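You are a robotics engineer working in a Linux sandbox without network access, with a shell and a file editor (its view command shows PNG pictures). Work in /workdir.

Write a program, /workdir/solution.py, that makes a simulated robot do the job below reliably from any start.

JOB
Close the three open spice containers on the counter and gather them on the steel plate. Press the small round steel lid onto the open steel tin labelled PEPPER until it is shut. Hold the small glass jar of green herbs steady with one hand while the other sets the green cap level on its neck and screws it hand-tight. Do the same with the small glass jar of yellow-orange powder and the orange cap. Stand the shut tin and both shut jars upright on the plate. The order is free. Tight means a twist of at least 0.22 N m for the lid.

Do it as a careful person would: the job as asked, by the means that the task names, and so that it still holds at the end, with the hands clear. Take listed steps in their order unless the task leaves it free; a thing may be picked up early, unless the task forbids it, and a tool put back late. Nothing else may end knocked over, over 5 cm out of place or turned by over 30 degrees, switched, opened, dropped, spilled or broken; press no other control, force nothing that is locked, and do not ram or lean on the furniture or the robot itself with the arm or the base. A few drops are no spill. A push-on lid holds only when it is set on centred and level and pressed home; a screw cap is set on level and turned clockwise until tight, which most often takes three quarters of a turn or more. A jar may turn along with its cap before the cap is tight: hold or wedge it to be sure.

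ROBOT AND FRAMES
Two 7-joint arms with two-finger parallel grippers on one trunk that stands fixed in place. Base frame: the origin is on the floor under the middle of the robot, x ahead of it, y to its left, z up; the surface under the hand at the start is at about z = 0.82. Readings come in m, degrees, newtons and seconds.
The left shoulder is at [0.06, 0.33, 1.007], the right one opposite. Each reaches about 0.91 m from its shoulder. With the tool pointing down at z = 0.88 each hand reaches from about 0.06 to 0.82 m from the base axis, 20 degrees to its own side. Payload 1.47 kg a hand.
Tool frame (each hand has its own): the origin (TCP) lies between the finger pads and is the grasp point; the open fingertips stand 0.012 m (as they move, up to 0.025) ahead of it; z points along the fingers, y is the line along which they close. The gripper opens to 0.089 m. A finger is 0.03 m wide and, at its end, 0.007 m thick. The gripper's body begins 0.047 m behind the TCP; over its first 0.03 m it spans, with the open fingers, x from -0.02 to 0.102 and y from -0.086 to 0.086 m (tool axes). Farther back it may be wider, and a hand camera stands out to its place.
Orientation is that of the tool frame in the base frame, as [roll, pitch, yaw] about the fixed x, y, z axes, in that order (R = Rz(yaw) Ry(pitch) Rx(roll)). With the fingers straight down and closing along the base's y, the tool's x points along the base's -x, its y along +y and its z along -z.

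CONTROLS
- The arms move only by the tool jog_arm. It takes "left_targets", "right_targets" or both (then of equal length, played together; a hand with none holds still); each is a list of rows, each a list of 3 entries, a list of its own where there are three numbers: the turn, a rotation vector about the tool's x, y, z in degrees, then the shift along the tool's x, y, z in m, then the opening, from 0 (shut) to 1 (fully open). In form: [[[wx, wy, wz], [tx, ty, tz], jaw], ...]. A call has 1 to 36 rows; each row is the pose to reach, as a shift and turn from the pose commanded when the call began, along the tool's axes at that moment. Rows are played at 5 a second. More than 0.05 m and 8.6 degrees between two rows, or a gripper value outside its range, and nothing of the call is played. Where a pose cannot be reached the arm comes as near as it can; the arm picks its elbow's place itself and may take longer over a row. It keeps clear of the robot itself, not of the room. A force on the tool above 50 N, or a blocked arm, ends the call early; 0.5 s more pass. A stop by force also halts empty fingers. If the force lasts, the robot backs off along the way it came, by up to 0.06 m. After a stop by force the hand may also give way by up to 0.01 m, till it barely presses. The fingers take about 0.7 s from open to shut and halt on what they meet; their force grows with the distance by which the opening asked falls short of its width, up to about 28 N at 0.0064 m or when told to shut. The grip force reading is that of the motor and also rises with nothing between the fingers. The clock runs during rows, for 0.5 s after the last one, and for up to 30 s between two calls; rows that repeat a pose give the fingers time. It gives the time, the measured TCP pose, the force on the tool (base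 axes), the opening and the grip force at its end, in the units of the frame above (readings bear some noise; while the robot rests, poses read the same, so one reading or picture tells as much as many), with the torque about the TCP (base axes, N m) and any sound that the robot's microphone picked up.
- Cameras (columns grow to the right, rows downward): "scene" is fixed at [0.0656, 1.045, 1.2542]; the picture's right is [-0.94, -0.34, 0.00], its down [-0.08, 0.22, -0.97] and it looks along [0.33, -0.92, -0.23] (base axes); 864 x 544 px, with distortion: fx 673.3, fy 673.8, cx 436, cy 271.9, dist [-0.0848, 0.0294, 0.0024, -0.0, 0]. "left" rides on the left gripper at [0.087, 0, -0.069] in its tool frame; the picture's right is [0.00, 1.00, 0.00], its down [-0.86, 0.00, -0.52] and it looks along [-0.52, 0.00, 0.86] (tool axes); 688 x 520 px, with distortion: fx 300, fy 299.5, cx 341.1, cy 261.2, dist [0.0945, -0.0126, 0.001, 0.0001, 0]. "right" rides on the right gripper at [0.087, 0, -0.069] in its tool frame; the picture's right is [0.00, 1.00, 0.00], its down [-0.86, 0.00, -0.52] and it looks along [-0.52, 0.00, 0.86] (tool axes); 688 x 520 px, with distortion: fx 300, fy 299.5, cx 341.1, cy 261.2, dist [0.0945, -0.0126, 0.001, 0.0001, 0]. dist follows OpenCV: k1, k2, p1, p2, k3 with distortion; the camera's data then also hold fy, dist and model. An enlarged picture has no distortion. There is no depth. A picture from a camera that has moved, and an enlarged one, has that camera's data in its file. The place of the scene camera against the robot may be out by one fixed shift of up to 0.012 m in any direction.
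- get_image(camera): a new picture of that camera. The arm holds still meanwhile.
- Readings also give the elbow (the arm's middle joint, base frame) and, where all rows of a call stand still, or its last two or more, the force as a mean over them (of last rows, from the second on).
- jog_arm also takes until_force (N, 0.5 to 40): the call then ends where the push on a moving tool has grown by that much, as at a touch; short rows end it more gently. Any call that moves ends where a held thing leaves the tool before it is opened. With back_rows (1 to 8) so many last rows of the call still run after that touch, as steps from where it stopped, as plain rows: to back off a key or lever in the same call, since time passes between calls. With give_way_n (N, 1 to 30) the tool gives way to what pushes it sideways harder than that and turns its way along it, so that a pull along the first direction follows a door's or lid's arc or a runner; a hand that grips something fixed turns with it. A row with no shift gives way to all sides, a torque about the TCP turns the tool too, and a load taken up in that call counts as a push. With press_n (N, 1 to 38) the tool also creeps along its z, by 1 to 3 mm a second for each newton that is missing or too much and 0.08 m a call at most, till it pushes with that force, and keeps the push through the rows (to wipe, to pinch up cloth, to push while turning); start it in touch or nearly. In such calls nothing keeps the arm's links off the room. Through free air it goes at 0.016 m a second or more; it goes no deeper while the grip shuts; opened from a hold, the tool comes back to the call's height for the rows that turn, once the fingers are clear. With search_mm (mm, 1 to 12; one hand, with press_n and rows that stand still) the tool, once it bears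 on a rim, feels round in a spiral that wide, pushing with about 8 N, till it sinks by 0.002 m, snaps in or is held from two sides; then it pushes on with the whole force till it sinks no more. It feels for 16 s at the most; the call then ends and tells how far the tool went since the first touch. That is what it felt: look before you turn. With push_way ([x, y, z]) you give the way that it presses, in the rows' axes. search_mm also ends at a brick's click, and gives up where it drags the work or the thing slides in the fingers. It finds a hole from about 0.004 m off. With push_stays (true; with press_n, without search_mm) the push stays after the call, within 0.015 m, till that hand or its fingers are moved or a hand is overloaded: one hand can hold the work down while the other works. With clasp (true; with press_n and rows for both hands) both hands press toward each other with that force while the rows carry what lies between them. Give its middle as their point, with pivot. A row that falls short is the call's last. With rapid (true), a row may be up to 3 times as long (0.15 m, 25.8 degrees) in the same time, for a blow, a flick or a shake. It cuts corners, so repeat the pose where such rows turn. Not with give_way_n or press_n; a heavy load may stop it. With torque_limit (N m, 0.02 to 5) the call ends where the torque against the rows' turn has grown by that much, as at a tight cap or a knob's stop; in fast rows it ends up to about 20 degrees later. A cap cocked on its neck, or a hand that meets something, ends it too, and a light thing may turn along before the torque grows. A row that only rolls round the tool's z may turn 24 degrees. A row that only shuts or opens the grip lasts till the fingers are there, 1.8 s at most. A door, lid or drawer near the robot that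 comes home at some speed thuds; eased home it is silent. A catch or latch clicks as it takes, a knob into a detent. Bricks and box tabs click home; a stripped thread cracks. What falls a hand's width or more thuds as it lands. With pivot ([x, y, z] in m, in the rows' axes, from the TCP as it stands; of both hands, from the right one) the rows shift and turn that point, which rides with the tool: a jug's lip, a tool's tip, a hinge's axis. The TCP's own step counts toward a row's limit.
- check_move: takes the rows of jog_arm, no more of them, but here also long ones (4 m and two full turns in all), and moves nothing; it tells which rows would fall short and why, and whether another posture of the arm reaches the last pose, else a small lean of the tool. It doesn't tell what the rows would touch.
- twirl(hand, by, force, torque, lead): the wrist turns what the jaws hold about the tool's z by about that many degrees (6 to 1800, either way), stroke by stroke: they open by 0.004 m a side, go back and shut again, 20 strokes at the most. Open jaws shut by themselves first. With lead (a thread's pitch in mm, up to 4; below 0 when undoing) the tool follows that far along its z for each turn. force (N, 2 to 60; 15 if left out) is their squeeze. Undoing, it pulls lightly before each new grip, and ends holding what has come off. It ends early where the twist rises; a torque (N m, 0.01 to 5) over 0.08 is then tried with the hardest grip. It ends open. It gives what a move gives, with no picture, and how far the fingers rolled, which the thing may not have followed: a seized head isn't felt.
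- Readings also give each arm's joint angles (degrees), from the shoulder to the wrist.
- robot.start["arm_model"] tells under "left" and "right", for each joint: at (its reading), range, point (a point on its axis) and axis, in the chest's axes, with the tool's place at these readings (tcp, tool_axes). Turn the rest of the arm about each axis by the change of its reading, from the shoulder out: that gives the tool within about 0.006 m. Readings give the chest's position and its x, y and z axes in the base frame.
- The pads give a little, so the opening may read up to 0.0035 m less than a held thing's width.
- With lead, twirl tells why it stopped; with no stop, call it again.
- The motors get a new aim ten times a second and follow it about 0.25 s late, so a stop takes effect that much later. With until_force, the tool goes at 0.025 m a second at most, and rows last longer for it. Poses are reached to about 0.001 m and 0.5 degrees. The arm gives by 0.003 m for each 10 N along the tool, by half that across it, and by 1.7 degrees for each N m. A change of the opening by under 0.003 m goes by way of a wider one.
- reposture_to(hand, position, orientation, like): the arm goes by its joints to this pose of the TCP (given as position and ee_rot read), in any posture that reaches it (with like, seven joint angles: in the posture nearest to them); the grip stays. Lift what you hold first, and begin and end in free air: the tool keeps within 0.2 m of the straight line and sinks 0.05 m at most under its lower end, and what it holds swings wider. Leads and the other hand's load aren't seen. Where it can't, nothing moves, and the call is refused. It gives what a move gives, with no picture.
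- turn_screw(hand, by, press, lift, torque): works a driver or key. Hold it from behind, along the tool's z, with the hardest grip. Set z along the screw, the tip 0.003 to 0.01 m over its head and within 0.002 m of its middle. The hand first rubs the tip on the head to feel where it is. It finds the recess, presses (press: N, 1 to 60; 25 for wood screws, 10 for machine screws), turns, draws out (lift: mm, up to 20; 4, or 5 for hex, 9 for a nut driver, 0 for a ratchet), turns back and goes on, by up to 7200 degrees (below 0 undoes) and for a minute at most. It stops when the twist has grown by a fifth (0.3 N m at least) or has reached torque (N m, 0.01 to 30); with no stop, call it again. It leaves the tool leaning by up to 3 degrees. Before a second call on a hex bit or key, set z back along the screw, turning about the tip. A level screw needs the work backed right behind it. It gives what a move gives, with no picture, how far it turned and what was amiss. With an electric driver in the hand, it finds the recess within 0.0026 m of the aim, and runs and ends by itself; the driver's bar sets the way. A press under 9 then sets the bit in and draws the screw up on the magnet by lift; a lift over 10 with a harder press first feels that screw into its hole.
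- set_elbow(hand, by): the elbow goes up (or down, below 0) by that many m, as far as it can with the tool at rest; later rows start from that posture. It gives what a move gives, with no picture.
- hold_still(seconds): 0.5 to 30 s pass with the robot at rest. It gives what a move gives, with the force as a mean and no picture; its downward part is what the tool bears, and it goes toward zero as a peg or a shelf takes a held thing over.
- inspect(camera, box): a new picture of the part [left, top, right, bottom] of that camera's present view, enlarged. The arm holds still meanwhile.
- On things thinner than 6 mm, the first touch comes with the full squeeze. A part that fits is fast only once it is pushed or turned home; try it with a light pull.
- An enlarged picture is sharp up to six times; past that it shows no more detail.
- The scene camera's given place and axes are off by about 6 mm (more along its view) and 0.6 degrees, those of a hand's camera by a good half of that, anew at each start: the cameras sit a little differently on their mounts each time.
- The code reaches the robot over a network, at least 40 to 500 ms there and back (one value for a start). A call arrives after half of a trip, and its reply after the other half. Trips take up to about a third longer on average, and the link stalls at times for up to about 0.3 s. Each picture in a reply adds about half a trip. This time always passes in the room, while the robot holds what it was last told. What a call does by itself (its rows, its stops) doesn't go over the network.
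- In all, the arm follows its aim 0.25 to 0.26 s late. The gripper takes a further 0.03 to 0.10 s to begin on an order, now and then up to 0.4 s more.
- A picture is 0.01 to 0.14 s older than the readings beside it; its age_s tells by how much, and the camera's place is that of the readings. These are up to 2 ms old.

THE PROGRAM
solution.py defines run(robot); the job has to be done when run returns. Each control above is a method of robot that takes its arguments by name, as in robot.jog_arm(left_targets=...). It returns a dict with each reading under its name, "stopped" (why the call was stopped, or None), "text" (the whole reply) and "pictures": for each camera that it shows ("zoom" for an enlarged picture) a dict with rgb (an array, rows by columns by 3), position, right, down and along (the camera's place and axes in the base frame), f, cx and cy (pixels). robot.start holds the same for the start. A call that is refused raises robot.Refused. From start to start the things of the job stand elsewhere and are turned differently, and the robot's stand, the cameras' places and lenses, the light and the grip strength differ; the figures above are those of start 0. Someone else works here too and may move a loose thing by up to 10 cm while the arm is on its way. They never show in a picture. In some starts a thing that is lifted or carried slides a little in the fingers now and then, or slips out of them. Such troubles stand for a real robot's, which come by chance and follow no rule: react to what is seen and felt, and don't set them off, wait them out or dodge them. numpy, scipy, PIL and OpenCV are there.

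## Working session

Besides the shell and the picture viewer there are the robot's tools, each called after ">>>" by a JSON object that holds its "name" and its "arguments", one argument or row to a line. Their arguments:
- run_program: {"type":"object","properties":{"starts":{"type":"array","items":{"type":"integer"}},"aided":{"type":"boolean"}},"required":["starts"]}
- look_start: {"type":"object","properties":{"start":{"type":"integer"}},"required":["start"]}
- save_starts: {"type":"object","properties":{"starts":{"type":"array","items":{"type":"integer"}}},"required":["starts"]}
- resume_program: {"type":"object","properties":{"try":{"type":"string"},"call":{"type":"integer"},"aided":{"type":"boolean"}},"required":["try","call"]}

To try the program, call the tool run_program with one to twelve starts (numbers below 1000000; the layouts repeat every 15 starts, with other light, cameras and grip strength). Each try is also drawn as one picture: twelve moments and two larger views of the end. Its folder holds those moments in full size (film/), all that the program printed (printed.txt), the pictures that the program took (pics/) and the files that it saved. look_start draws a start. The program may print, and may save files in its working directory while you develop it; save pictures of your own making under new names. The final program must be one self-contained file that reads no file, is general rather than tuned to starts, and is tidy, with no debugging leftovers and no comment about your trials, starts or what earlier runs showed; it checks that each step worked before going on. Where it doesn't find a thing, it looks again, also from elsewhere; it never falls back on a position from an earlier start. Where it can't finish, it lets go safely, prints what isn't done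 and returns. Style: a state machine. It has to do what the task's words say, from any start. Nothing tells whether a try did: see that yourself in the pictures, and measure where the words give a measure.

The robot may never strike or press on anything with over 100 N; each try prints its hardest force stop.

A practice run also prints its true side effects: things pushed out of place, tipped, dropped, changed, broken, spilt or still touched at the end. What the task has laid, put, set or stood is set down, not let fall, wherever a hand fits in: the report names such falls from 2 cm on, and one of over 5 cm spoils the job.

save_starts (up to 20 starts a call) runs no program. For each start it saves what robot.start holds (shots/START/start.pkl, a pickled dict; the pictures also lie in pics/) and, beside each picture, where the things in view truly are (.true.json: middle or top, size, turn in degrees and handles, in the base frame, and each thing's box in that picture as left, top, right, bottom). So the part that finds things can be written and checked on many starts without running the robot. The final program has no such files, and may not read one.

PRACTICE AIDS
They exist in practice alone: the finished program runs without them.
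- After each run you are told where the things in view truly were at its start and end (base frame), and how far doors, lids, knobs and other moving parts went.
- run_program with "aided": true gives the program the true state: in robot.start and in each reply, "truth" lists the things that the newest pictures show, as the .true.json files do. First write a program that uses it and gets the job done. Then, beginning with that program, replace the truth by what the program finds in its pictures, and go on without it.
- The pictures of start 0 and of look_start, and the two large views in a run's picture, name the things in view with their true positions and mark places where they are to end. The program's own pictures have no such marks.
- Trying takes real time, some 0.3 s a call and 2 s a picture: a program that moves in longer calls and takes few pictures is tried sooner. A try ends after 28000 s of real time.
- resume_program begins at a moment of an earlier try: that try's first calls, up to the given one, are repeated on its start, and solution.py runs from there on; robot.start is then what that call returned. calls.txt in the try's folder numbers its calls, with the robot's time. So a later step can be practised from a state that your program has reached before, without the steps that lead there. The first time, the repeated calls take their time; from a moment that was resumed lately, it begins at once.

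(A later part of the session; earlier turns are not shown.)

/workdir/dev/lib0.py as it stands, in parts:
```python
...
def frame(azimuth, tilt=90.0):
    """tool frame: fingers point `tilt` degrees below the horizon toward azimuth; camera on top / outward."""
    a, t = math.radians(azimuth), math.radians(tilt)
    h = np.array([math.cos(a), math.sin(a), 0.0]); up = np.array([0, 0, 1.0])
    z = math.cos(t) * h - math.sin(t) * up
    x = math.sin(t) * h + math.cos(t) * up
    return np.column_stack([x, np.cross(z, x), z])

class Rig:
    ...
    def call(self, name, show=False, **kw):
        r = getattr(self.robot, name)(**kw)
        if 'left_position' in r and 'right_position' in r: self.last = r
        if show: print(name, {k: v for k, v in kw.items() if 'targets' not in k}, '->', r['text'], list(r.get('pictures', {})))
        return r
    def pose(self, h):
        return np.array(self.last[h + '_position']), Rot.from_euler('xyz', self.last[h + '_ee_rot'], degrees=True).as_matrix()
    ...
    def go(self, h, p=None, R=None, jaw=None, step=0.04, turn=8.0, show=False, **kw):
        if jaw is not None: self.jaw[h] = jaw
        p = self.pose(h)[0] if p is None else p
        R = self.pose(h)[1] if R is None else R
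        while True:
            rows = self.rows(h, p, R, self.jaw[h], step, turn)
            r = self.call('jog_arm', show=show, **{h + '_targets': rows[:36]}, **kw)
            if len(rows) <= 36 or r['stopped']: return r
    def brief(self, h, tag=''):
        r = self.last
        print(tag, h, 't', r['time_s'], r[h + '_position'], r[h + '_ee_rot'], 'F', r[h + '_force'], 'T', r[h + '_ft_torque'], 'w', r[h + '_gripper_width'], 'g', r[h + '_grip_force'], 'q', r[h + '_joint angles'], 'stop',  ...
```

>>> {"name": "run_program", "arguments": {
  "starts": [0],
  "aided": true
}}

```text
start 0: the program ran to its end; ended at 12 s after 13 calls; force stops 0; side effects: none; picture: runs/002_start0/film.png
truly, at the start (base frame, m): pepper tin middle [0.429, 0.116, 0.857], turned 174.0 degrees; steel dinner plate middle [0.692, 0.041, 0.83], turned -3.0 degrees; spice jar middle [0.434, -0.005, 0.87], turned 179.0 degrees; spice jar middle [0.443, -0.289, 0.87], turned -103.0 degrees; pepper tin lid middle [0.5, 0.27, 0.827], turned -90.0 degrees; lid middle [0.58, -0.17, 0.829], turned -90.0 degrees; lid middle [0.55, 0.03, 0.829], turned -90.0 degrees
truly, at the end (base frame, m): pepper tin middle [0.429, 0.116, 0.857], turned 174.0 degrees; steel dinner plate middle [0.692, 0.041, 0.83], turned -3.0 degrees; spice jar middle [0.434, -0.005, 0.87], turned 179.0 degrees; spice jar middle [0.443, -0.289, 0.87], turned -103.0 degrees; lid middle [0.55, 0.03, 0.829], turned -90.0 degrees; pepper tin lid middle [0.5, 0.27, 0.827], turned -90.0 degrees; lid middle [0.58, -0.17, 0.829], turned -90.0 degrees; onion middle [0.58, -0.48, 0.859], turned -90.0 degrees; ginger root middle [0.51, -0.54, 0.834], turned -10.0 degrees; garlic bulb middle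 [0.61, -0.55, 0.846], turned -50.0 degrees; right burner knob middle [0.816, 0.109, 0.873], turned to 0.0 degrees (shut 0.0, open 180.0)
truly, parts that move: right burner knob turns from 0 (shut) to 180 (open) degrees: 0 at the start, 0 to 0 on the way, 0 at the end
ight_ee_rot', 'right_force', 'right_ft_torque', 'right_gripper_width', 'right_grip_force', 'right_joint angles', 'right_elbow', "right joints allow a turn about the tool's z of", 'chest position', 'chest axes', 'truth', 'pictures']
get_image {'camera': 'right'} -> taken ['right']
['stopped', 'text', 'taken', 'truth', 'pictures']
check_move {} -> every row is in reach []
reposture_to {'hand': 'left', 'position': [0.42, 0.05, 1.02], 'orientation': [179.99999999999994, -79.99999999999999, -69.99999999999991]} -> time_s: 6.3
left_position: [0.4197, 0.05, 1.0196]
left_ee_rot: [-179.4, -80.1, -70.8]
left_force: [0.3, 0.3, -0.1]
left_ft_torque: [0.0, 0.0, 0.05]
left_gripper_width: 0.0891
left_grip_force: 0.0
left_joint angles: [17.6, -20.8, 0.9, 155.0, 111.5, 56.3, -137.3]
left_elbow: [0.008, 0.3474, 1.3018]
right_position: [0.4001, -0.2999, 1.0999]
right_ee_rot: [-179.8, -0.2, 90.2]
right_force: [0.0, -1.0, 0.7]
right_ft_torque: [0.01, -0.01, 0.02]
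right_gripper_width: 0.089
right_grip_force: 0.1
right_joint angles: [31.3, -27.9, -19.6, 119.7, -8.8, 87.1, -75.8]
right_elbow: [-0.0109, -0.3933, 1.2878]
chest position: [-0.0, -0.0, 1.007]
chest axes: [[1.0, 0.0, 0.0002], [0.0, 1.0, 0.0], [-0.0002, 0.0, 1.0]] []
inspect {'camera': 'scene', 'box': [300, 100, 600, 300]} -> 2.69 times; it has an f, cx and cy of its own ['zoom']
{'position': array([0.0656, 1.045 , 1.2542]), 'right': array([-0.9409, -0.3387,  0.    ]), 'down': array([-0.0787,  0.2186, -0.9726]), 'along': array([ 0.3295, -0.9151, -0.2324]), 'f': 1811.8, 'cx': 393.4, 'cy': 468.1, 'age_s': 0.095} (544, 864, 3)
0.75 left t 7.8 [0.4198, 0.0498, 1.0198] [-179.1, -80.1, -71.1] F [-0.5, 0.6, -0.2] T [0.0, 0.02, -0.01] w 0.0668 g 0.1 q [17.6, -20.9, 0.9, 154.9, 111.5, 56.3, -137.2] stop None {}
0.5 left t 8.8 [0.4198, 0.0498, 1.0198] [-179.1, -80.1, -71.1] F [-0.7, -0.3, -0.4] T [0.01, 0.01, 0.0] w 0.0443 g 0.1 q [17.6, -20.9, 0.9, 154.9, 111.5, 56.3, -137.2] stop None {}
0.25 left t 9.9 [0.4198, 0.0498, 1.0198] [-179.1, -80.1, -71.1] F [0.0, -0.9, -0.1] T [0.03, 0.02, -0.02] w 0.0219 g 0.0 q [17.6, -20.9, 0.9, 154.9, 111.5, 56.3, -137.2] stop None {}
0.0 left t 10.9 [0.4198, 0.0498, 1.0198] [-179.1, -80.1, -71.1] F [0.3, 0.0, -0.1] T [-0.03, 0.01, -0.01] w 0.0001 g 22.4 q [17.6, -20.9, 0.9, 154.9, 111.5, 56.3, -137.2] stop None {}
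1.0 left t 12.3 [0.4198, 0.0498, 1.0198] [-179.1, -80.1, -71.1] F [0.0, 0.3, -1.0] T [-0.03, -0.02, 0.01] w 0.0889 g 0.0 q [17.6, -20.9, 0.9, 154.9, 111.5, 56.3, -137.2] stop None {}
```

```bash
cd /workdir/runs/002_start0; ls . pics film; head -c 4500 printed.txt | tail -c 2600; cat calls.txt | cut -c1-200
```

```text
.:
calls.txt
film
film.png
pics
printed.txt
solution.py

film:
00_0s.png
01_0s.png
02_6s.png
03_6s.png
04_6s.png
05_6s.png
06_6s.png
07_12s.png
08_12s.png
09_12s.png
10_12s.png
11_12s.png

pics:
000_left.json
000_left.png
000_right.json
000_right.png
000_scene.json
000_scene.png
002_right.json
002_right.png
006_scene.json
006_scene.png
007_right.json
007_right.png
008_left.json
008_left.png
009_zoom.json
009_zoom.png
 angles: [31.3, -27.8, -19.6, 119.6, -8.8, 87.1, -75.8]
right_elbow: [-0.0104, -0.3933, 1.2909]
right joints allow a turn about the tool's z of: [270.0, -170.0]
chest position: [0.0002, -0.0, 1.007]
chest axes: [[1.0, 0.0, 0.0], [0.0, 1.0, 0.0], [0.0, 0.0, 1.0]] []
['stopped', 'text', 'time_s', 'left_position', 'left_ee_rot', 'left_force', 'left_ft_torque', 'left_gripper_width', 'left_grip_force', 'left_joint angles', 'left_elbow', 'right_position', 'right_ee_rot', 'right_force', 'right_ft_torque', 'right_gripper_width', 'right_grip_force', 'right_joint angles', 'right_elbow', "right joints allow a turn about the tool's z of", 'chest position', 'chest axes', 'truth', 'pictures']
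get_image {'camera': 'right'} -> taken ['right']
['stopped', 'text', 'taken', 'truth', 'pictures']
check_move {} -> every row is in reach []
reposture_to {'hand': 'left', 'position': [0.42, 0.05, 1.02], 'orientation': [179.99999999999994, -79.99999999999999, -69.99999999999991]} -> time_s: 6.3
left_position: [0.4197, 0.05, 1.0196]
left_ee_rot: [-179.4, -80.1, -70.8]
left_force: [0.3, 0.3, -0.1]
left_ft_torque: [0.0, 0.0, 0.05]
left_gripper_width: 0.0891
left_grip_force: 0.0
left_joint angles: [17.6, -20.8, 0.9, 155.0, 111.5, 56.3, -137.3]
left_elbow: [0.008, 0.3474, 1.3018]
right_position: [0.4001, -0.2999, 1.0999]
right_ee_rot: [-179.8, -0.2, 90.2]
right_force: [0.0, -1.0, 0.7]
right_ft_torque: [0.01, -0.01, 0.02]
right_gripper_width: 0.089
right_grip_force: 0.1
right_joint angles: [31.3, -27.9, -19.6, 119.7, -8.8, 87.1, -75.8]
right_elbow: [-0.0109, -0.3933, 1.2878]
chest position: [-0.0, -0.0, 1.007]
chest axes: [[1.0, 0.0, 0.0002], [0.0, 1.0, 0.0], [-0.0002, 0.0, 1.0]] []
inspect {'camera': 'scene', 'box': [300, 100, 600, 300]} -> 2.69 times; it has an f, cx and cy of its own ['zoom']
{'position': array([0.0656, 1.045 , 1.2542]), 'right': array([-0.9409, -0.3387,  0.    ]), 'down': array([-0.0787,  0.2186, -0.9726]), 'along': array([ 0.3295, -0.9151, -0.2324]), 'f': 1811.8, 'cx': 393.4, 'cy': 468.1, 'age_s': 0.095} (544, 864, 3)
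0.75 left t 7.8 [0.4198, 0.0498, 1.0198] [-179.1, -80.1, -71.1] F [-0.5, 0.6, -0.2] T [0.0, 0.02, -0.01] w 0.0668 g 0.1 q [17.6, -20.9, 0.9, 154.9, 111.5, 56.3, -137.2] stop None {}
0.5 left t 8.8 [0.4198, 0.0498, 1.0198] [-179.1, -80.1, -71.1] F [-0.7, -0.3, -0.4] T [0.01, 0.01, 0.0] w 0.0443 g 0.1 q [17.6, -20.9, 0.9, 154.9, 111.5, 56.3, -137.2] stop None {}
0.25 left t 9.9 [0.4198, 0.0498, 1.0198] [-179.1, -80.1, -71.1] F [0.0, -0.9, -0.1] T [0.03, 0.02, -0.02] w 0.0219 g 0.0 q [17.6, -20.9, 0.9, 154.9, 111.5, 56.3, -137.2] stop None {}
0.0 left t 1 3.1 s jog_arm
2 3.2 s get_image
3 3.3 s check_move
4 6.3 s reposture_to
5 6.4 s get_image
6 6.5 s get_image
7 6.5 s get_image
8 6.6 s inspect
9 7.8 s jog_arm
10 8.8 s jog_arm
11 9.9 s jog_arm
12 10.9 s jog_arm
13 12.3 s jog_arm
```

View /workdir/runs/002_start0/film.png

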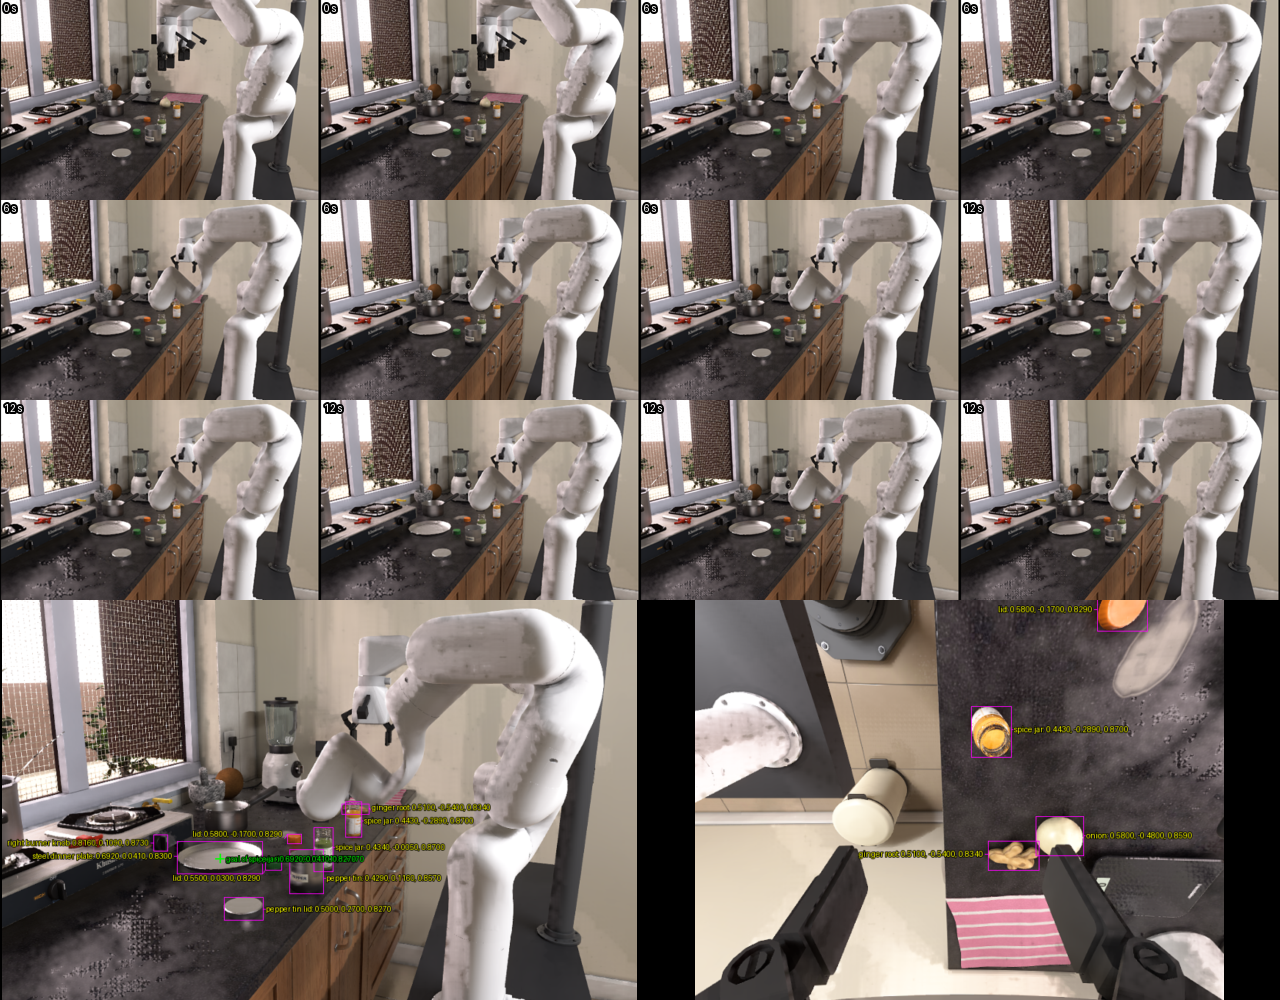

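```bash
cd /workdir && cat > dev/e2.py <<'EOF'

def grid(r, p, R, axis, name):
    z = r['pictures']['zoom']; im = z['rgb'][:, :, ::-1].copy()
    M = np.array([z['right'], z['down'], z['along']])
    def px(q):
        c = M @ (p + R @ np.array(q) - z['position']); return (int(z['cx'] + z['f'] * c[0] / c[2]), int(z['cy'] + z['f'] * c[1] / c[2]))
    for a in np.arange(-0.12, 0.121, 0.02):
        for b in np.arange(-0.30, 0.041, 0.02):
            q = [a, 0, b] if axis == 0 else [0, a, b]
            cv2.circle(im, px(q), 3 if abs(a) < 1e-6 or abs(b) < 1e-6 else 1, (0, 0, 255), -1)
    cv2.imwrite(name, im)

def run(robot):
    g = Rig(robot)
    s = robot.start['pictures']['scene']; print(s['position'], s['along'])
    M = np.array([s['right'], s['down'], s['along']])
    g.go('left', [0.35, 0.35, 1.15])
    p = np.array([0.45, -0.35, 0.98])
    d = s['position'] - p; az = math.degrees(math.atan2(d[1], d[0]))
    for k, (a, jaw) in enumerate([(az + 270, 1.0), (az + 180, 1.0), (az + 180, 0.44), (az + 180, 0.0)]):
        g.go('right', p, frame(a), jaw); g.brief('right')
        q, R = g.pose('right')
        c = M @ (q + [0, 0, 0.09] - s['position']); u, v = s['cx'] + s['f'] * c[0] / c[2], s['cy'] + s['f'] * c[1] / c[2]
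        w = s['f'] * 0.16 / c[2]
        r = g.call('inspect', camera='scene', box=[max(0, int(u - w)), max(0, int(v - w)), int(u + w), int(v + w)])
        grid(r, q, R, 0 if k == 0 else 1, f'hand{k}.png')
EOF
cat dev/lib0.py dev/e2.py > solution.py
```

```text
(no output)
```

>>> {"name": "run_program", "arguments": {
  "starts": [10]
}}

```text
start 10: the program ran to its end; ended at 11 s after 9 calls; force stops 0; side effects: none; picture: runs/003_start10/film.png
truly, at the start (base frame, m): pepper tin middle [0.511, 0.119, 0.857], turned 79.0 degrees; steel dinner plate middle [0.69, 0.09, 0.83], turned -90.0 degrees; spice jar middle [0.541, -0.068, 0.87], turned 32.0 degrees; spice jar middle [0.444, -0.314, 0.87], turned -70.0 degrees; lid middle [0.58, -0.17, 0.829], turned -90.0 degrees; lid middle [0.55, 0.03, 0.829], turned -90.0 degrees; pepper tin lid middle [0.5, 0.27, 0.827], turned -90.0 degrees
truly, at the end (base frame, m): pepper tin middle [0.511, 0.119, 0.857], turned 79.0 degrees; steel dinner plate middle [0.69, 0.09, 0.83], turned -90.0 degrees; spice jar middle [0.541, -0.068, 0.87], turned 32.0 degrees; spice jar middle [0.444, -0.314, 0.87], turned -70.0 degrees; onion middle [0.58, -0.48, 0.859], turned -90.0 degrees; ginger root middle [0.51, -0.54, 0.834], turned -10.0 degrees; lid middle [0.58, -0.17, 0.829], turned -90.0 degrees; garlic bulb middle [0.61, -0.55, 0.846], turned -50.0 degrees; pepper tin lid middle [0.5, 0.27, 0.827], turned -90.0 degrees; milk pan middle [0.8, -0.29, 0.869], turned -110.0 degrees; lid middle [0.55, 0.03, 0.829], turned -90.0 degrees; kitchen scale tare button middle [0.694, -0.675, 0.839], slid to -0.0 (shut 0.0, open 0.002)
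truly, parts that move: kitchen scale tare button slides from 0 (shut) to 2 (open) mm: -0 at the start, -0 to -0 on the way, -0 at the end
[ 0.3229 -0.8165  1.2639] [ 0.1999  0.9063 -0.3723]
 right t 4.8 [0.4512, -0.3508, 0.9806] [179.8, -0.3, 164.9] F [-0.4, -0.3, -0.1] T [0.0, 0.01, -0.01] w 0.089 g 0.0 q [43.9, -21.1, -42.2, 130.0, -15.0, 66.8, -155.1] stop None {}
 right t 8.1 [0.4488, -0.3493, 0.9799] [179.9, 0.3, 74.6] F [0.3, 0.1, -0.2] T [0.01, 0.02, 0.01] w 0.089 g 0.0 q [27.6, -18.0, -27.5, 131.0, -9.4, 65.4, -69.4] stop None {}
 right t 9.1 [0.4496, -0.3506, 0.9797] [179.8, -0.2, 74.6] F [0.2, -0.7, 0.4] T [0.0, -0.02, -0.01] w 0.0391 g 0.0 q [27.5, -18.1, -27.8, 131.1, -9.1, 65.0, -69.9] stop None {}
 right t 10.7 [0.45, -0.349, 0.9797] [179.8, -0.2, 74.6] F [1.1, -0.1, -0.3] T [0.01, -0.02, -0.01] w 0.0001 g 19.1 q [27.6, -18.0, -27.7, 131.1, -9.0, 65.0, -69.8] stop None {}
```

```bash
cd /workdir && cat > dev/mont.py <<'EOF'
import sys, cv2, numpy as np
# usage: mont.py out cols width files...
out, cols, W = sys.argv[1], int(sys.argv[2]), int(sys.argv[3])
ims = []
for f in sys.argv[4:]:
    im = cv2.imread(f); im = cv2.resize(im, (W, int(im.shape[0] * W / im.shape[1])), interpolation=cv2.INTER_AREA)
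    cv2.putText(im, f.split('/')[-1][:-4], (4, 14), cv2.FONT_HERSHEY_SIMPLEX, 0.45, (0, 255, 255), 1); ims.append(im)
H = max(i.shape[0] for i in ims); rows = (len(ims) + cols - 1) // cols
M = np.zeros((H * rows, W * cols, 3), np.uint8)
for k, i in enumerate(ims): M[(k // cols) * H:(k // cols) * H + i.shape[0], (k % cols) * W:(k % cols + 1) * W] = i
cv2.imwrite(out, M)
EOF
python3 dev/mont.py pics/m.png 2 800 runs/003_start10/hand*.png
```

```text
(no output)
```

View /workdir/pics/m.png

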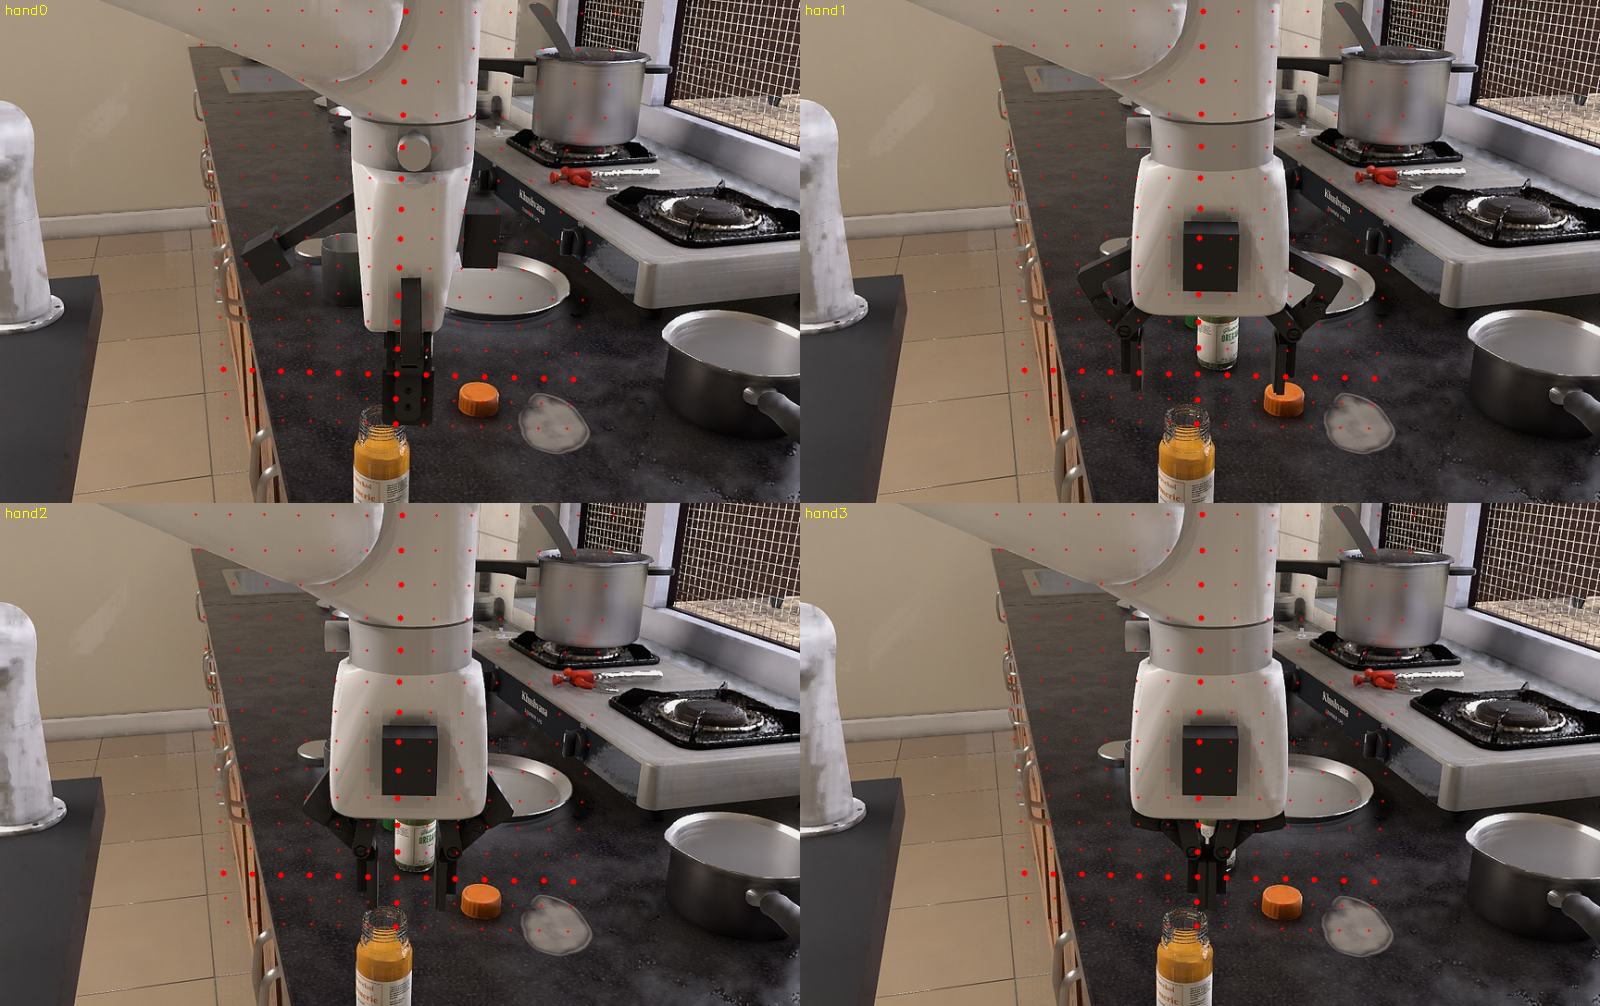

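```bash
cd /workdir && cat > dev/kin.py <<'EOF'
import pickle, math, numpy as np
from scipy.spatial.transform import Rotation as Rot
from lib0 import frame
class Chain:
    def __init__(s, m, chest):
        s.q0 = np.radians(m['at']); s.lo, s.hi = np.radians(m['range']).T
        s.pt = np.array(m['point']) + chest; s.ax = np.array(m['axis']); s.ax /= np.linalg.norm(s.ax, axis=1)[:, None]
        s.p0 = np.array(m['tcp']) + chest; s.R0 = np.array(m['tool_axes']).T
    def fk(s, q):
        Rs = Rot.from_rotvec(s.ax * (q - s.q0)[:, None]).as_matrix()
        R = np.eye(3); t = np.zeros(3); P = []; A = []
        for k in range(7):
            P.append(R @ s.pt[k] + t); A.append(R @ s.ax[k])
            t = t + R @ (s.pt[k] - Rs[k] @ s.pt[k]); R = R @ Rs[k]
        return R @ s.p0 + t, R @ s.R0, np.array(P), np.array(A)
    def ik(s, p, R, q):
        q = q.copy()
        for it in range(80):
            pp, RR, P, A = s.fk(q)
            e = np.r_[p - pp, 0.3 * Rot.from_matrix(R @ RR.T).as_rotvec()]
            if np.linalg.norm(e) < 5e-4: return q
            J = np.vstack([np.cross(A, pp - P).T, 0.3 * A.T])
            dq = J.T @ np.linalg.solve(J @ J.T + 1e-4 * np.eye(6), e)
            q = np.clip(q + dq * min(1, 0.4 / np.abs(dq).max()), s.lo + 0.05, s.hi - 0.05)
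        return None
if __name__ == '__main__':
    st = pickle.load(open('/workdir/shots/0/start.pkl', 'rb'))
    c = Chain(st['arm_model']['left'], np.array(st['chest position']))
    seed = np.radians([17.6, -20.8, 0.9, 155.0, 111.5, 56.3, -137.3])
    np.set_printoptions(precision=2, suppress=True, linewidth=200)
    print(c.fk(seed)[0], c.fk(seed)[2][3:], c.fk(seed)[3][5])
    for xy in [(0.38, 0.1), (0.43, 0.0), (0.55, -0.1), (0.42, -0.17), (0.44, -0.3), (0.55, -0.38), (0.39, -0.5)]:
        rad = math.degrees(math.atan2(xy[1] - 0.33, xy[0] - 0.06))
        print(xy, 'radial', round(rad), round(math.hypot(xy[0] - 0.06, xy[1] - 0.33), 2))
        for az in (-120, -105, -90, -75, -60, -45):
            q = c.ik(np.array([*xy, 0.877]), frame(az, 8), seed)
            if q is None: print('  ', az, None); continue
            _, _, P, A = c.fk(q)
            print('  ', az, np.degrees(q).round(), 'J6', P[5], 'ax6', A[5], 'elbow', P[3])
EOF
cd dev && python3 kin.py
```

```text
[0.42 0.05 1.02] [[0.01 0.35 1.3 ]
 [0.29 0.25 1.12]
 [0.29 0.25 1.12]
 [0.37 0.19 1.04]] [-0.73 -0.14 -0.67]
(0.38, 0.1) radial -36 0.39
   -120 [  12.   27.  -11.  124.   64.  100. -157.] J6 [0.47 0.32 0.98] ax6 [-0.77  0.51 -0.39] elbow [0.24 0.3  1.24]
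   -105 [  11.   20.  -12.  137.   74.   92. -159.] J6 [0.41 0.33 0.98] ax6 [-0.89  0.29 -0.36] elbow [0.21 0.31 1.26]
   -90 [  11.   12.  -12.  149.   88.   85. -161.] J6 [0.36 0.33 0.98] ax6 [-0.95  0.04 -0.32] elbow [0.17 0.32 1.28]
   -75 [  11.    5.   -9.  160.  105.   79. -165.] J6 [0.3  0.32 0.98] ax6 [-0.94 -0.22 -0.25] elbow [0.14 0.32 1.29]
   -60 [  14.   -2.   -4.  169.  128.   74. -170.] J6 [0.25 0.3  0.99] ax6 [-0.86 -0.47 -0.18] elbow [0.1  0.32 1.3 ]
   -45 None
(0.43, 0.0) radial -42 0.5
   -120 [  17.   35.   -4.  111.   73.   94. -148.] J6 [0.51 0.22 0.98] ax6 [-0.7   0.49 -0.52] elbow [0.26 0.27 1.22]
   -105 [  17.   27.   -4.  125.   86.   85. -152.] J6 [0.46 0.24 0.98] ax6 [-0.84  0.29 -0.46] elbow [0.23 0.28 1.24]
   -90 [  18.   20.   -2.  137.  102.   77. -157.] J6 [0.4  0.23 0.98] ax6 [-0.92  0.05 -0.39] elbow [0.2  0.29 1.27]
   -75 [  19.   14.    2.  147.  122.   71. -163.] J6 [0.35 0.22 0.98] ax6 [-0.94 -0.21 -0.28] elbow [0.17 0.29 1.28]
   -60 [  22.    9.    7.  153.  146.   66. -171.] J6 [0.3  0.2  0.99] ax6 [-0.87 -0.47 -0.15] elbow [0.15 0.29 1.29]
   -45 None
(0.55, -0.1) radial -41 0.65
   -120 [  19.   58.    1.   71.   77.   93. -130.] J6 [0.62 0.13 0.96] ax6 [-0.51  0.41 -0.76] elbow [0.32 0.24 1.12]
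   -105 [  20.   47.    1.   91.   88.   80. -138.] J6 [0.56 0.14 0.97] ax6 [-0.69  0.28 -0.67] elbow [0.29 0.24 1.17]
   -90 [  21.   38.    2.  106.  104.   69. -145.] J6 [0.51 0.14 0.97] ax6 [-0.82  0.08 -0.56] elbow [0.27 0.25 1.2 ]
   -75 [  23.   32.    6.  115.  123.   59. -155.] J6 [0.46 0.12 0.98] ax6 [-0.89 -0.18 -0.42] elbow [0.24 0.25 1.23]
   -60 [  25.   29.    9.  120.  147.   53. -168.] J6 [0.42 0.09 0.98] ax6 [-0.86 -0.46 -0.21] elbow [0.23 0.24 1.24]
   -45 None
(0.42, -0.17) radial -54 0.62
   -120 [  28.   43.    5.   98.   84.   80. -140.] J6 [0.5  0.06 0.97] ax6 [-0.62  0.46 -0.63] elbow [0.27 0.22 1.19]
   -105 [  28.   35.    7.  112.  100.   69. -148.] J6 [0.44 0.07 0.97] ax6 [-0.8   0.29 -0.53] elbow [0.24 0.23 1.22]
   -90 [  29.   29.   11.  122.  120.   61. -157.] J6 [0.39 0.06 0.98] ax6 [-0.92  0.05 -0.39] elbow [0.22 0.23 1.24]
   -75 [  30.   25.   15.  128.  143.   55. -169.] J6 [0.35 0.05 0.99] ax6 [-0.96 -0.23 -0.19] elbow [0.2  0.23 1.25]
   -60 [  61.   23.   -9.  131.  170.   56. -172.] J6 [0.29 0.03 0.99] ax6 [-0.87 -0.48 -0.13] elbow [0.15 0.19 1.26]
   -45 None
(0.44, -0.3) radial -59 0.74
   -120 [  36.   60.    9.   69.   84.   72. -128.] J6 [ 0.51 -0.06  0.96] ax6 [-0.47  0.4  -0.78] elbow [0.28 0.16 1.11]
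   -105 [  37.   50.   12.   86.  100.   58. -139.] J6 [ 0.45 -0.06  0.97] ax6 [-0.7   0.28 -0.65] elbow [0.26 0.17 1.16]
   -90 [  37.   45.   15.   95.  122.   47. -153.] J6 [ 0.41 -0.06  0.98] ax6 [-0.89  0.06 -0.45] elbow [0.24 0.17 1.18]
   -75 [  39.   42.   18.   99.  148.   41. -171.] J6 [ 0.37 -0.08  0.99] ax6 [-0.96 -0.23 -0.15] elbow [0.23 0.17 1.19]
   -60 None
   -45 None
(0.55, -0.38) radial -55 0.86
   -120 None
   -105 None
   -90 [  45.   73.    8.   44.  101.   41. -123.] J6 [ 0.49 -0.14  0.95] ax6 [-0.54  0.12 -0.83] elbow [0.26 0.12 1.04]
   -75 [  46.   68.   14.   52.  125.   26. -145.] J6 [ 0.45 -0.16  0.97] ax6 [-0.81 -0.13 -0.57] elbow [0.25 0.11 1.07]
   -60 [  52.   66.    5.   51.  166.   20. -172.] J6 [ 0.42 -0.18  0.99] ax6 [-0.87 -0.48 -0.13] elbow [0.23 0.1  1.08]
   -45 [ 76. 103. -88.  26. 138.  -7. -43.] J6 [ 0.33 -0.24  0.86] ax6 [ 0.45  0.58 -0.68] elbow [0.18 0.07 0.94]
(0.39, -0.5) radial -68 0.89
   -120 None
   -105 None
   -90 [  64.   85.   13.   24.  100.   23. -118.] J6 [ 0.32 -0.26  0.95] ax6 [-0.47  0.12 -0.87] elbow [0.18 0.06 0.98]
   -75 None
   -60 None
   -45 [  81.  107. -120.   26.   54.   15.   71.] J6 [ 0.27 -0.27  0.89] ax6 [0.32 0.13 0.94] elbow [0.15 0.05 0.95]
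```

```bash
cd /workdir && cat > dev/lib0.py <<'EOF'
import math, pickle, time
import numpy as np
import cv2
from scipy.spatial.transform import Rotation as Rot

def frame(azimuth, tilt=90.0):
    a, t = math.radians(azimuth), math.radians(tilt)
    h = np.array([math.cos(a), math.sin(a), 0.0]); up = np.array([0, 0, 1.0])
    z = math.cos(t) * h - math.sin(t) * up
    x = math.sin(t) * h + math.cos(t) * up
    return np.column_stack([x, np.cross(z, x), z])

class Rig:
    def __init__(self, robot):
        self.robot = robot; self.last = robot.start; self.n = 0
        self.jaw = {h: (1.0 if robot.start[h + '_gripper_width'] > 0.085 else 0.0) for h in ('left', 'right')}
        self.cmd = {h: self.pose(h) for h in ('left', 'right')}
    def call(self, name, show=False, **kw):
        r = getattr(self.robot, name)(**kw); self.n += 1
        if 'left_position' in r and 'right_position' in r: self.last = r
        if show:
            extra = [l for l in r['text'].split('\n') if not l.startswith(('left_', 'right_', 'chest', 'time_s'))]
            print(self.n, name, {k: v for k, v in kw.items() if 'targets' not in k}, '->', extra)
        return r
    def pose(self, h):
        return np.array(self.last[h + '_position']), Rot.from_euler('xyz', self.last[h + '_ee_rot'], degrees=True).as_matrix()
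    def sync(self, h): self.cmd[h] = self.pose(h)
    def rows(self, h, p, R, jaw, step=0.04, turn=8.0):
        p0, R0 = self.cmd[h]
        d = R0.T @ (np.asarray(p) - p0); w = Rot.from_matrix(R0.T @ R).as_rotvec(degrees=True)
        n = max(1, math.ceil(np.linalg.norm(d) / step), math.ceil(np.linalg.norm(w) / turn))
        return [[(w * k / n).tolist(), (d * k / n).tolist(), jaw] for k in range(1, n + 1)]
    def go(self, h, p=None, R=None, jaw=None, step=0.04, turn=8.0, show=False, rest=0, **kw):
        if jaw is not None: self.jaw[h] = jaw
        p = self.cmd[h][0] if p is None else np.array(p, float)
        R = self.cmd[h][1] if R is None else R
        rows = self.rows(h, p, R, self.jaw[h], step, turn)
        rows += rows[-1:] * rest
        r = self.call('jog_arm', show=show, **{h + '_targets': rows}, **kw)
        self.cmd[h] = (p, R)
        if r['stopped'] or 'press_n' in kw: self.sync(h)
        return r
    def repose(self, h, p, R, like=None):
        kw = {} if like is None else {'like': like}
        r = self.call('reposture_to', hand=h, position=list(map(float, p)), orientation=Rot.from_matrix(R).as_euler('xyz', degrees=True).tolist(), **kw)
        self.cmd[h] = (np.array(p, float), R)
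    def zoom(self, cam, p, half):
        pos, R = self.pose(cam)
        c = np.array([[0, 1, 0], [-0.8564, 0, -0.5163], [-0.5163, 0, 0.8564]]) @ (R.T @ (np.array(p) - pos) - [0.087, 0, -0.069])
        u, v, w = 341 + 300 * c[0] / c[2], 261 + 300 * c[1] / c[2], 300 * half / c[2]
        return self.call('inspect', camera=cam, box=[max(0, int(u - w * 1.32)), max(0, int(v - w)), min(688, int(u + w * 1.32)), min(520, int(v + w))])
    def brief(self, h, tag=''):
        r = self.last
        print(self.n, tag, h[0], 't', r['time_s'], r[h + '_position'], r[h + '_ee_rot'], 'F', r[h + '_force'], 'T', r[h + '_ft_torque'], 'w', r[h + '_gripper_width'], 'g', r[h + '_grip_force'], 'stop', r['stopped'])
EOF
cat > dev/e3.py <<'EOF'

def run(robot):
    g = Rig(robot)
    jar = np.array([0.413, 0.065]); cap = np.array([0.55, -0.02]); tin = np.array([0.475, -0.13]); lid = np.array([0.5, 0.22])
    g.go('left', [*lid, 0.93], frame(90)); g.zoom('left', [*lid, 0.83], 0.06)
    g.go('left', [0.42, 0.3, 1.1], frame(0))
    g.go('right', [*tin, 1.1], frame(45))
    g.go('right', [*tin, 0.97], frame(-60)); g.zoom('right', [*tin, 0.87], 0.07)
    g.go('right', [*jar, 1.0], frame(-90)); g.zoom('right', [*jar, 0.88], 0.06)
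    g.go('right', [*cap, 1.0], frame(-30))
    g.go('right', [*cap, 0.92], jaw=0.7); g.zoom('right', [*cap, 0.83], 0.04)
    g.go('right', [*cap, 0.847], step=0.02, rest=1); g.brief('right', 'at cap')
    g.go('right', jaw=0.0); g.brief('right', 'grip')
    g.go('right', [*cap, 1.0]); g.brief('right', 'lifted')
    R = frame(-90, 6)
    p = np.array([*jar, 0.878]) - 0.006 * R[:, 2]
    g.repose('left', p - 0.08 * R[:, 2] + [0, 0, 0.12], R, [11, 12, -12, 149, 88, 85, -161]); print(g.last['left_joint angles'])
    g.go('left', p - 0.08 * R[:, 2], step=0.02, until_force=6, show=True); g.brief('left', 'down'); print(g.last['left_joint angles'])
    g.call('get_image', camera='left')
    g.go('left', p, step=0.02, rest=1); g.brief('left', 'in')
    g.go('left', jaw=0.0); g.brief('left', 'hold')
    g.call('get_image', camera='left')
    g.go('right', [*jar, 1.0], frame(-90), show=True); g.brief('right', 'over')
    g.go('right', [*jar, 0.96], rest=1, show=True); g.brief('right', 'over')
    g.call('get_image', camera='left'); g.call('get_image', camera='right'); g.call('get_image', camera='scene')
    for s in (-1, 1):
        g.call('check_move', right_targets=[[[0, 0, s * a], [0, 0, 0.028], 0.0] for a in range(0, 181, 10)], show=True)
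    g.go('right', [*jar, 0.925], step=0.004, until_force=3, show=True); g.brief('right', 'touch'); g.brief('left')
    g.call('get_image', camera='left'); g.call('get_image', camera='right')
EOF
cat dev/lib0.py dev/e3.py > solution.py
```

```text
(no output)
```

>>> {"name": "run_program", "arguments": {
  "starts": [11]
}}

```text
start 11: the program ran to its end; ended at 46 s after 30 calls; force stops 0; side effects: spice jar is still touched; spice jar/cap is still touched; picture: runs/004_start11/film.png
truly, at the start (base frame, m): pepper tin middle [0.475, -0.13, 0.857], turned -151.0 degrees; steel dinner plate middle [0.69, 0.04, 0.83], turned -90.0 degrees; spice jar middle [0.413, 0.065, 0.87], turned -9.0 degrees; spice jar middle [0.514, -0.391, 0.87], turned -147.0 degrees; pepper tin lid middle [0.5, 0.22, 0.827], turned -90.0 degrees; lid middle [0.55, -0.02, 0.829], turned -90.0 degrees; lid middle [0.58, -0.22, 0.829], turned -90.0 degrees
truly, at the end (base frame, m): pepper tin middle [0.475, -0.13, 0.857], turned -151.0 degrees; steel dinner plate middle [0.69, 0.04, 0.83], turned -90.0 degrees; spice jar middle [0.413, 0.066, 0.87], turned -9.0 degrees; spice jar middle [0.514, -0.391, 0.87], turned -147.0 degrees; lid middle [0.413, 0.066, 0.918], turned -144.0 degrees; pepper tin lid middle [0.5, 0.22, 0.827], turned -90.0 degrees; lid middle [0.58, -0.22, 0.829], turned -90.0 degrees; right burner knob middle [0.816, 0.059, 0.873], turned to 0.0 degrees (shut 0.0, open 180.0)
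truly, parts that move: right burner knob turns from 0 (shut) to 180 (open) degrees: 0 at the start, 0 to 0 on the way, 0 at the end; lighter button slides from 0 (shut) to 14 (open) mm: -0 at the start, -0 to -0 on the way, -0 at the end; left burner knob turns from 0 (shut) to 180 (open) degrees: 0 at the start, 0 to 0 on the way, 0 at the end; left store cupboard door turns from 0 (shut) to 108 (open) degrees: 0 at the start, 0 to 0 on the way, 0 at the end
.5509, -0.02, 0.8461] [179.9, 0.0, -30.1] F [-0.6, 0.1, -0.4] T [0.04, -0.01, 0.01] w 0.0618 g 0.0 stop None
13 grip r t 21.9 [0.5509, -0.02, 0.8463] [179.9, 0.0, -30.1] F [0.4, -0.5, 0.4] T [-0.04, -0.01, -0.02] w 0.0387 g 28.1 stop None
14 lifted r t 23.6 [0.5498, -0.0189, 0.9999] [179.9, 0.0, -30.0] F [0.3, -0.8, 0.4] T [0.01, -0.02, 0.0] w 0.0387 g 27.8 stop None
[-5.9, -4.3, -5.0, 144.0, 77.4, 92.1, -140.6]
16 jog_arm {'until_force': 6} -> ["left joints allow a turn about the tool's z of: [10.0, -330.0]"]
16 down l t 34.3 [0.4128, 0.1502, 0.8867] [-179.1, -84.0, -91.0] F [-0.7, 0.1, 0.5] T [-0.01, -0.02, -0.03] w 0.0888 g 0.1 stop None
[-5.8, 16.5, -4.4, 142.0, 78.8, 89.2, -159.1]
18 in l t 36.2 [0.4128, 0.0704, 0.8789] [-179.0, -83.9, -91.1] F [0.2, -0.1, 0.3] T [0.01, -0.01, -0.02] w 0.0888 g 0.1 stop None
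19 hold l t 38.0 [0.4129, 0.0706, 0.879] [-179.1, -83.9, -91.0] F [-0.5, -0.8, 0.2] T [-0.02, -0.02, 0.0] w 0.0418 g 28.1 stop None
21 jog_arm {} -> ["right joints allow a turn about the tool's z of: [40.0, -310.0]"]
21 over r t 40.6 [0.4134, 0.0654, 0.9996] [-180.0, 0.0, -89.7] F [0.1, 0.7, -0.6] T [0.03, 0.0, 0.01] w 0.0387 g 27.0 stop None
22 jog_arm {} -> ["right joints allow a turn about the tool's z of: [40.0, -310.0]"]
22 over r t 42.0 [0.4146, 0.0638, 0.9606] [-180.0, 0.1, -90.2] F [0.0, 0.5, 0.4] T [0.02, 0.02, -0.02] w 0.0387 g 27.3 stop None
26 check_move {} -> ['every row is in reach']
27 check_move {} -> ['right hand would fall short: row 10, 11, 12, 13, 14, 15, 16, 17, 18, 19 (row 10: joint 7 at its end (1 is at the shoulder); short by 0.0 m and 8.0 degrees; another posture of the arm reaches the last pose)']
28 jog_arm {'until_force': 3} -> ["right joints allow a turn about the tool's z of: [40.0, -320.0]", "stopped in row 9 (right hand): the force on the tool changed by as much as was asked; the commanded pose now lies on the row's line, as far along as the tool got"]
28 touch r t 45.6 [0.4134, 0.065, 0.9333] [-180.0, 0.0, -90.2] F [-1.0, -0.7, -0.2] T [-0.03, 0.03, -0.01] w 0.0387 g 27.4 stop stopped in row 9 (right hand): the force on the tool changed by as much as was asked; the commanded pose now lies on the row's line, as far along as the tool got
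28  l t 45.6 [0.4134, 0.0711, 0.8792] [-179.2, -83.9, -90.9] F [1.9, 0.2, 0.8] T [-0.01, 0.06, 0.02] w 0.0418 g 27.6 stop stopped in row 9 (right hand): the force on the tool changed by as much as was asked; the commanded pose now lies on the row's line, as far along as the tool got
```

```bash
cd /workdir && ls runs/004_start11/pics/*.png | tail -12 && python3 dev/mont.py pics/m.png 3 600 $(ls runs/004_start11/pics/*.png | tail -11)
```

```text
runs/004_start11/pics/000_scene.png
runs/004_start11/pics/002_zoom.png
runs/004_start11/pics/007_zoom.png
runs/004_start11/pics/010_zoom.png
runs/004_start11/pics/013_zoom.png
runs/004_start11/pics/022_left.png
runs/004_start11/pics/025_left.png
runs/004_start11/pics/029_left.png
runs/004_start11/pics/030_right.png
runs/004_start11/pics/031_scene.png
runs/004_start11/pics/035_left.png
runs/004_start11/pics/036_right.png
```

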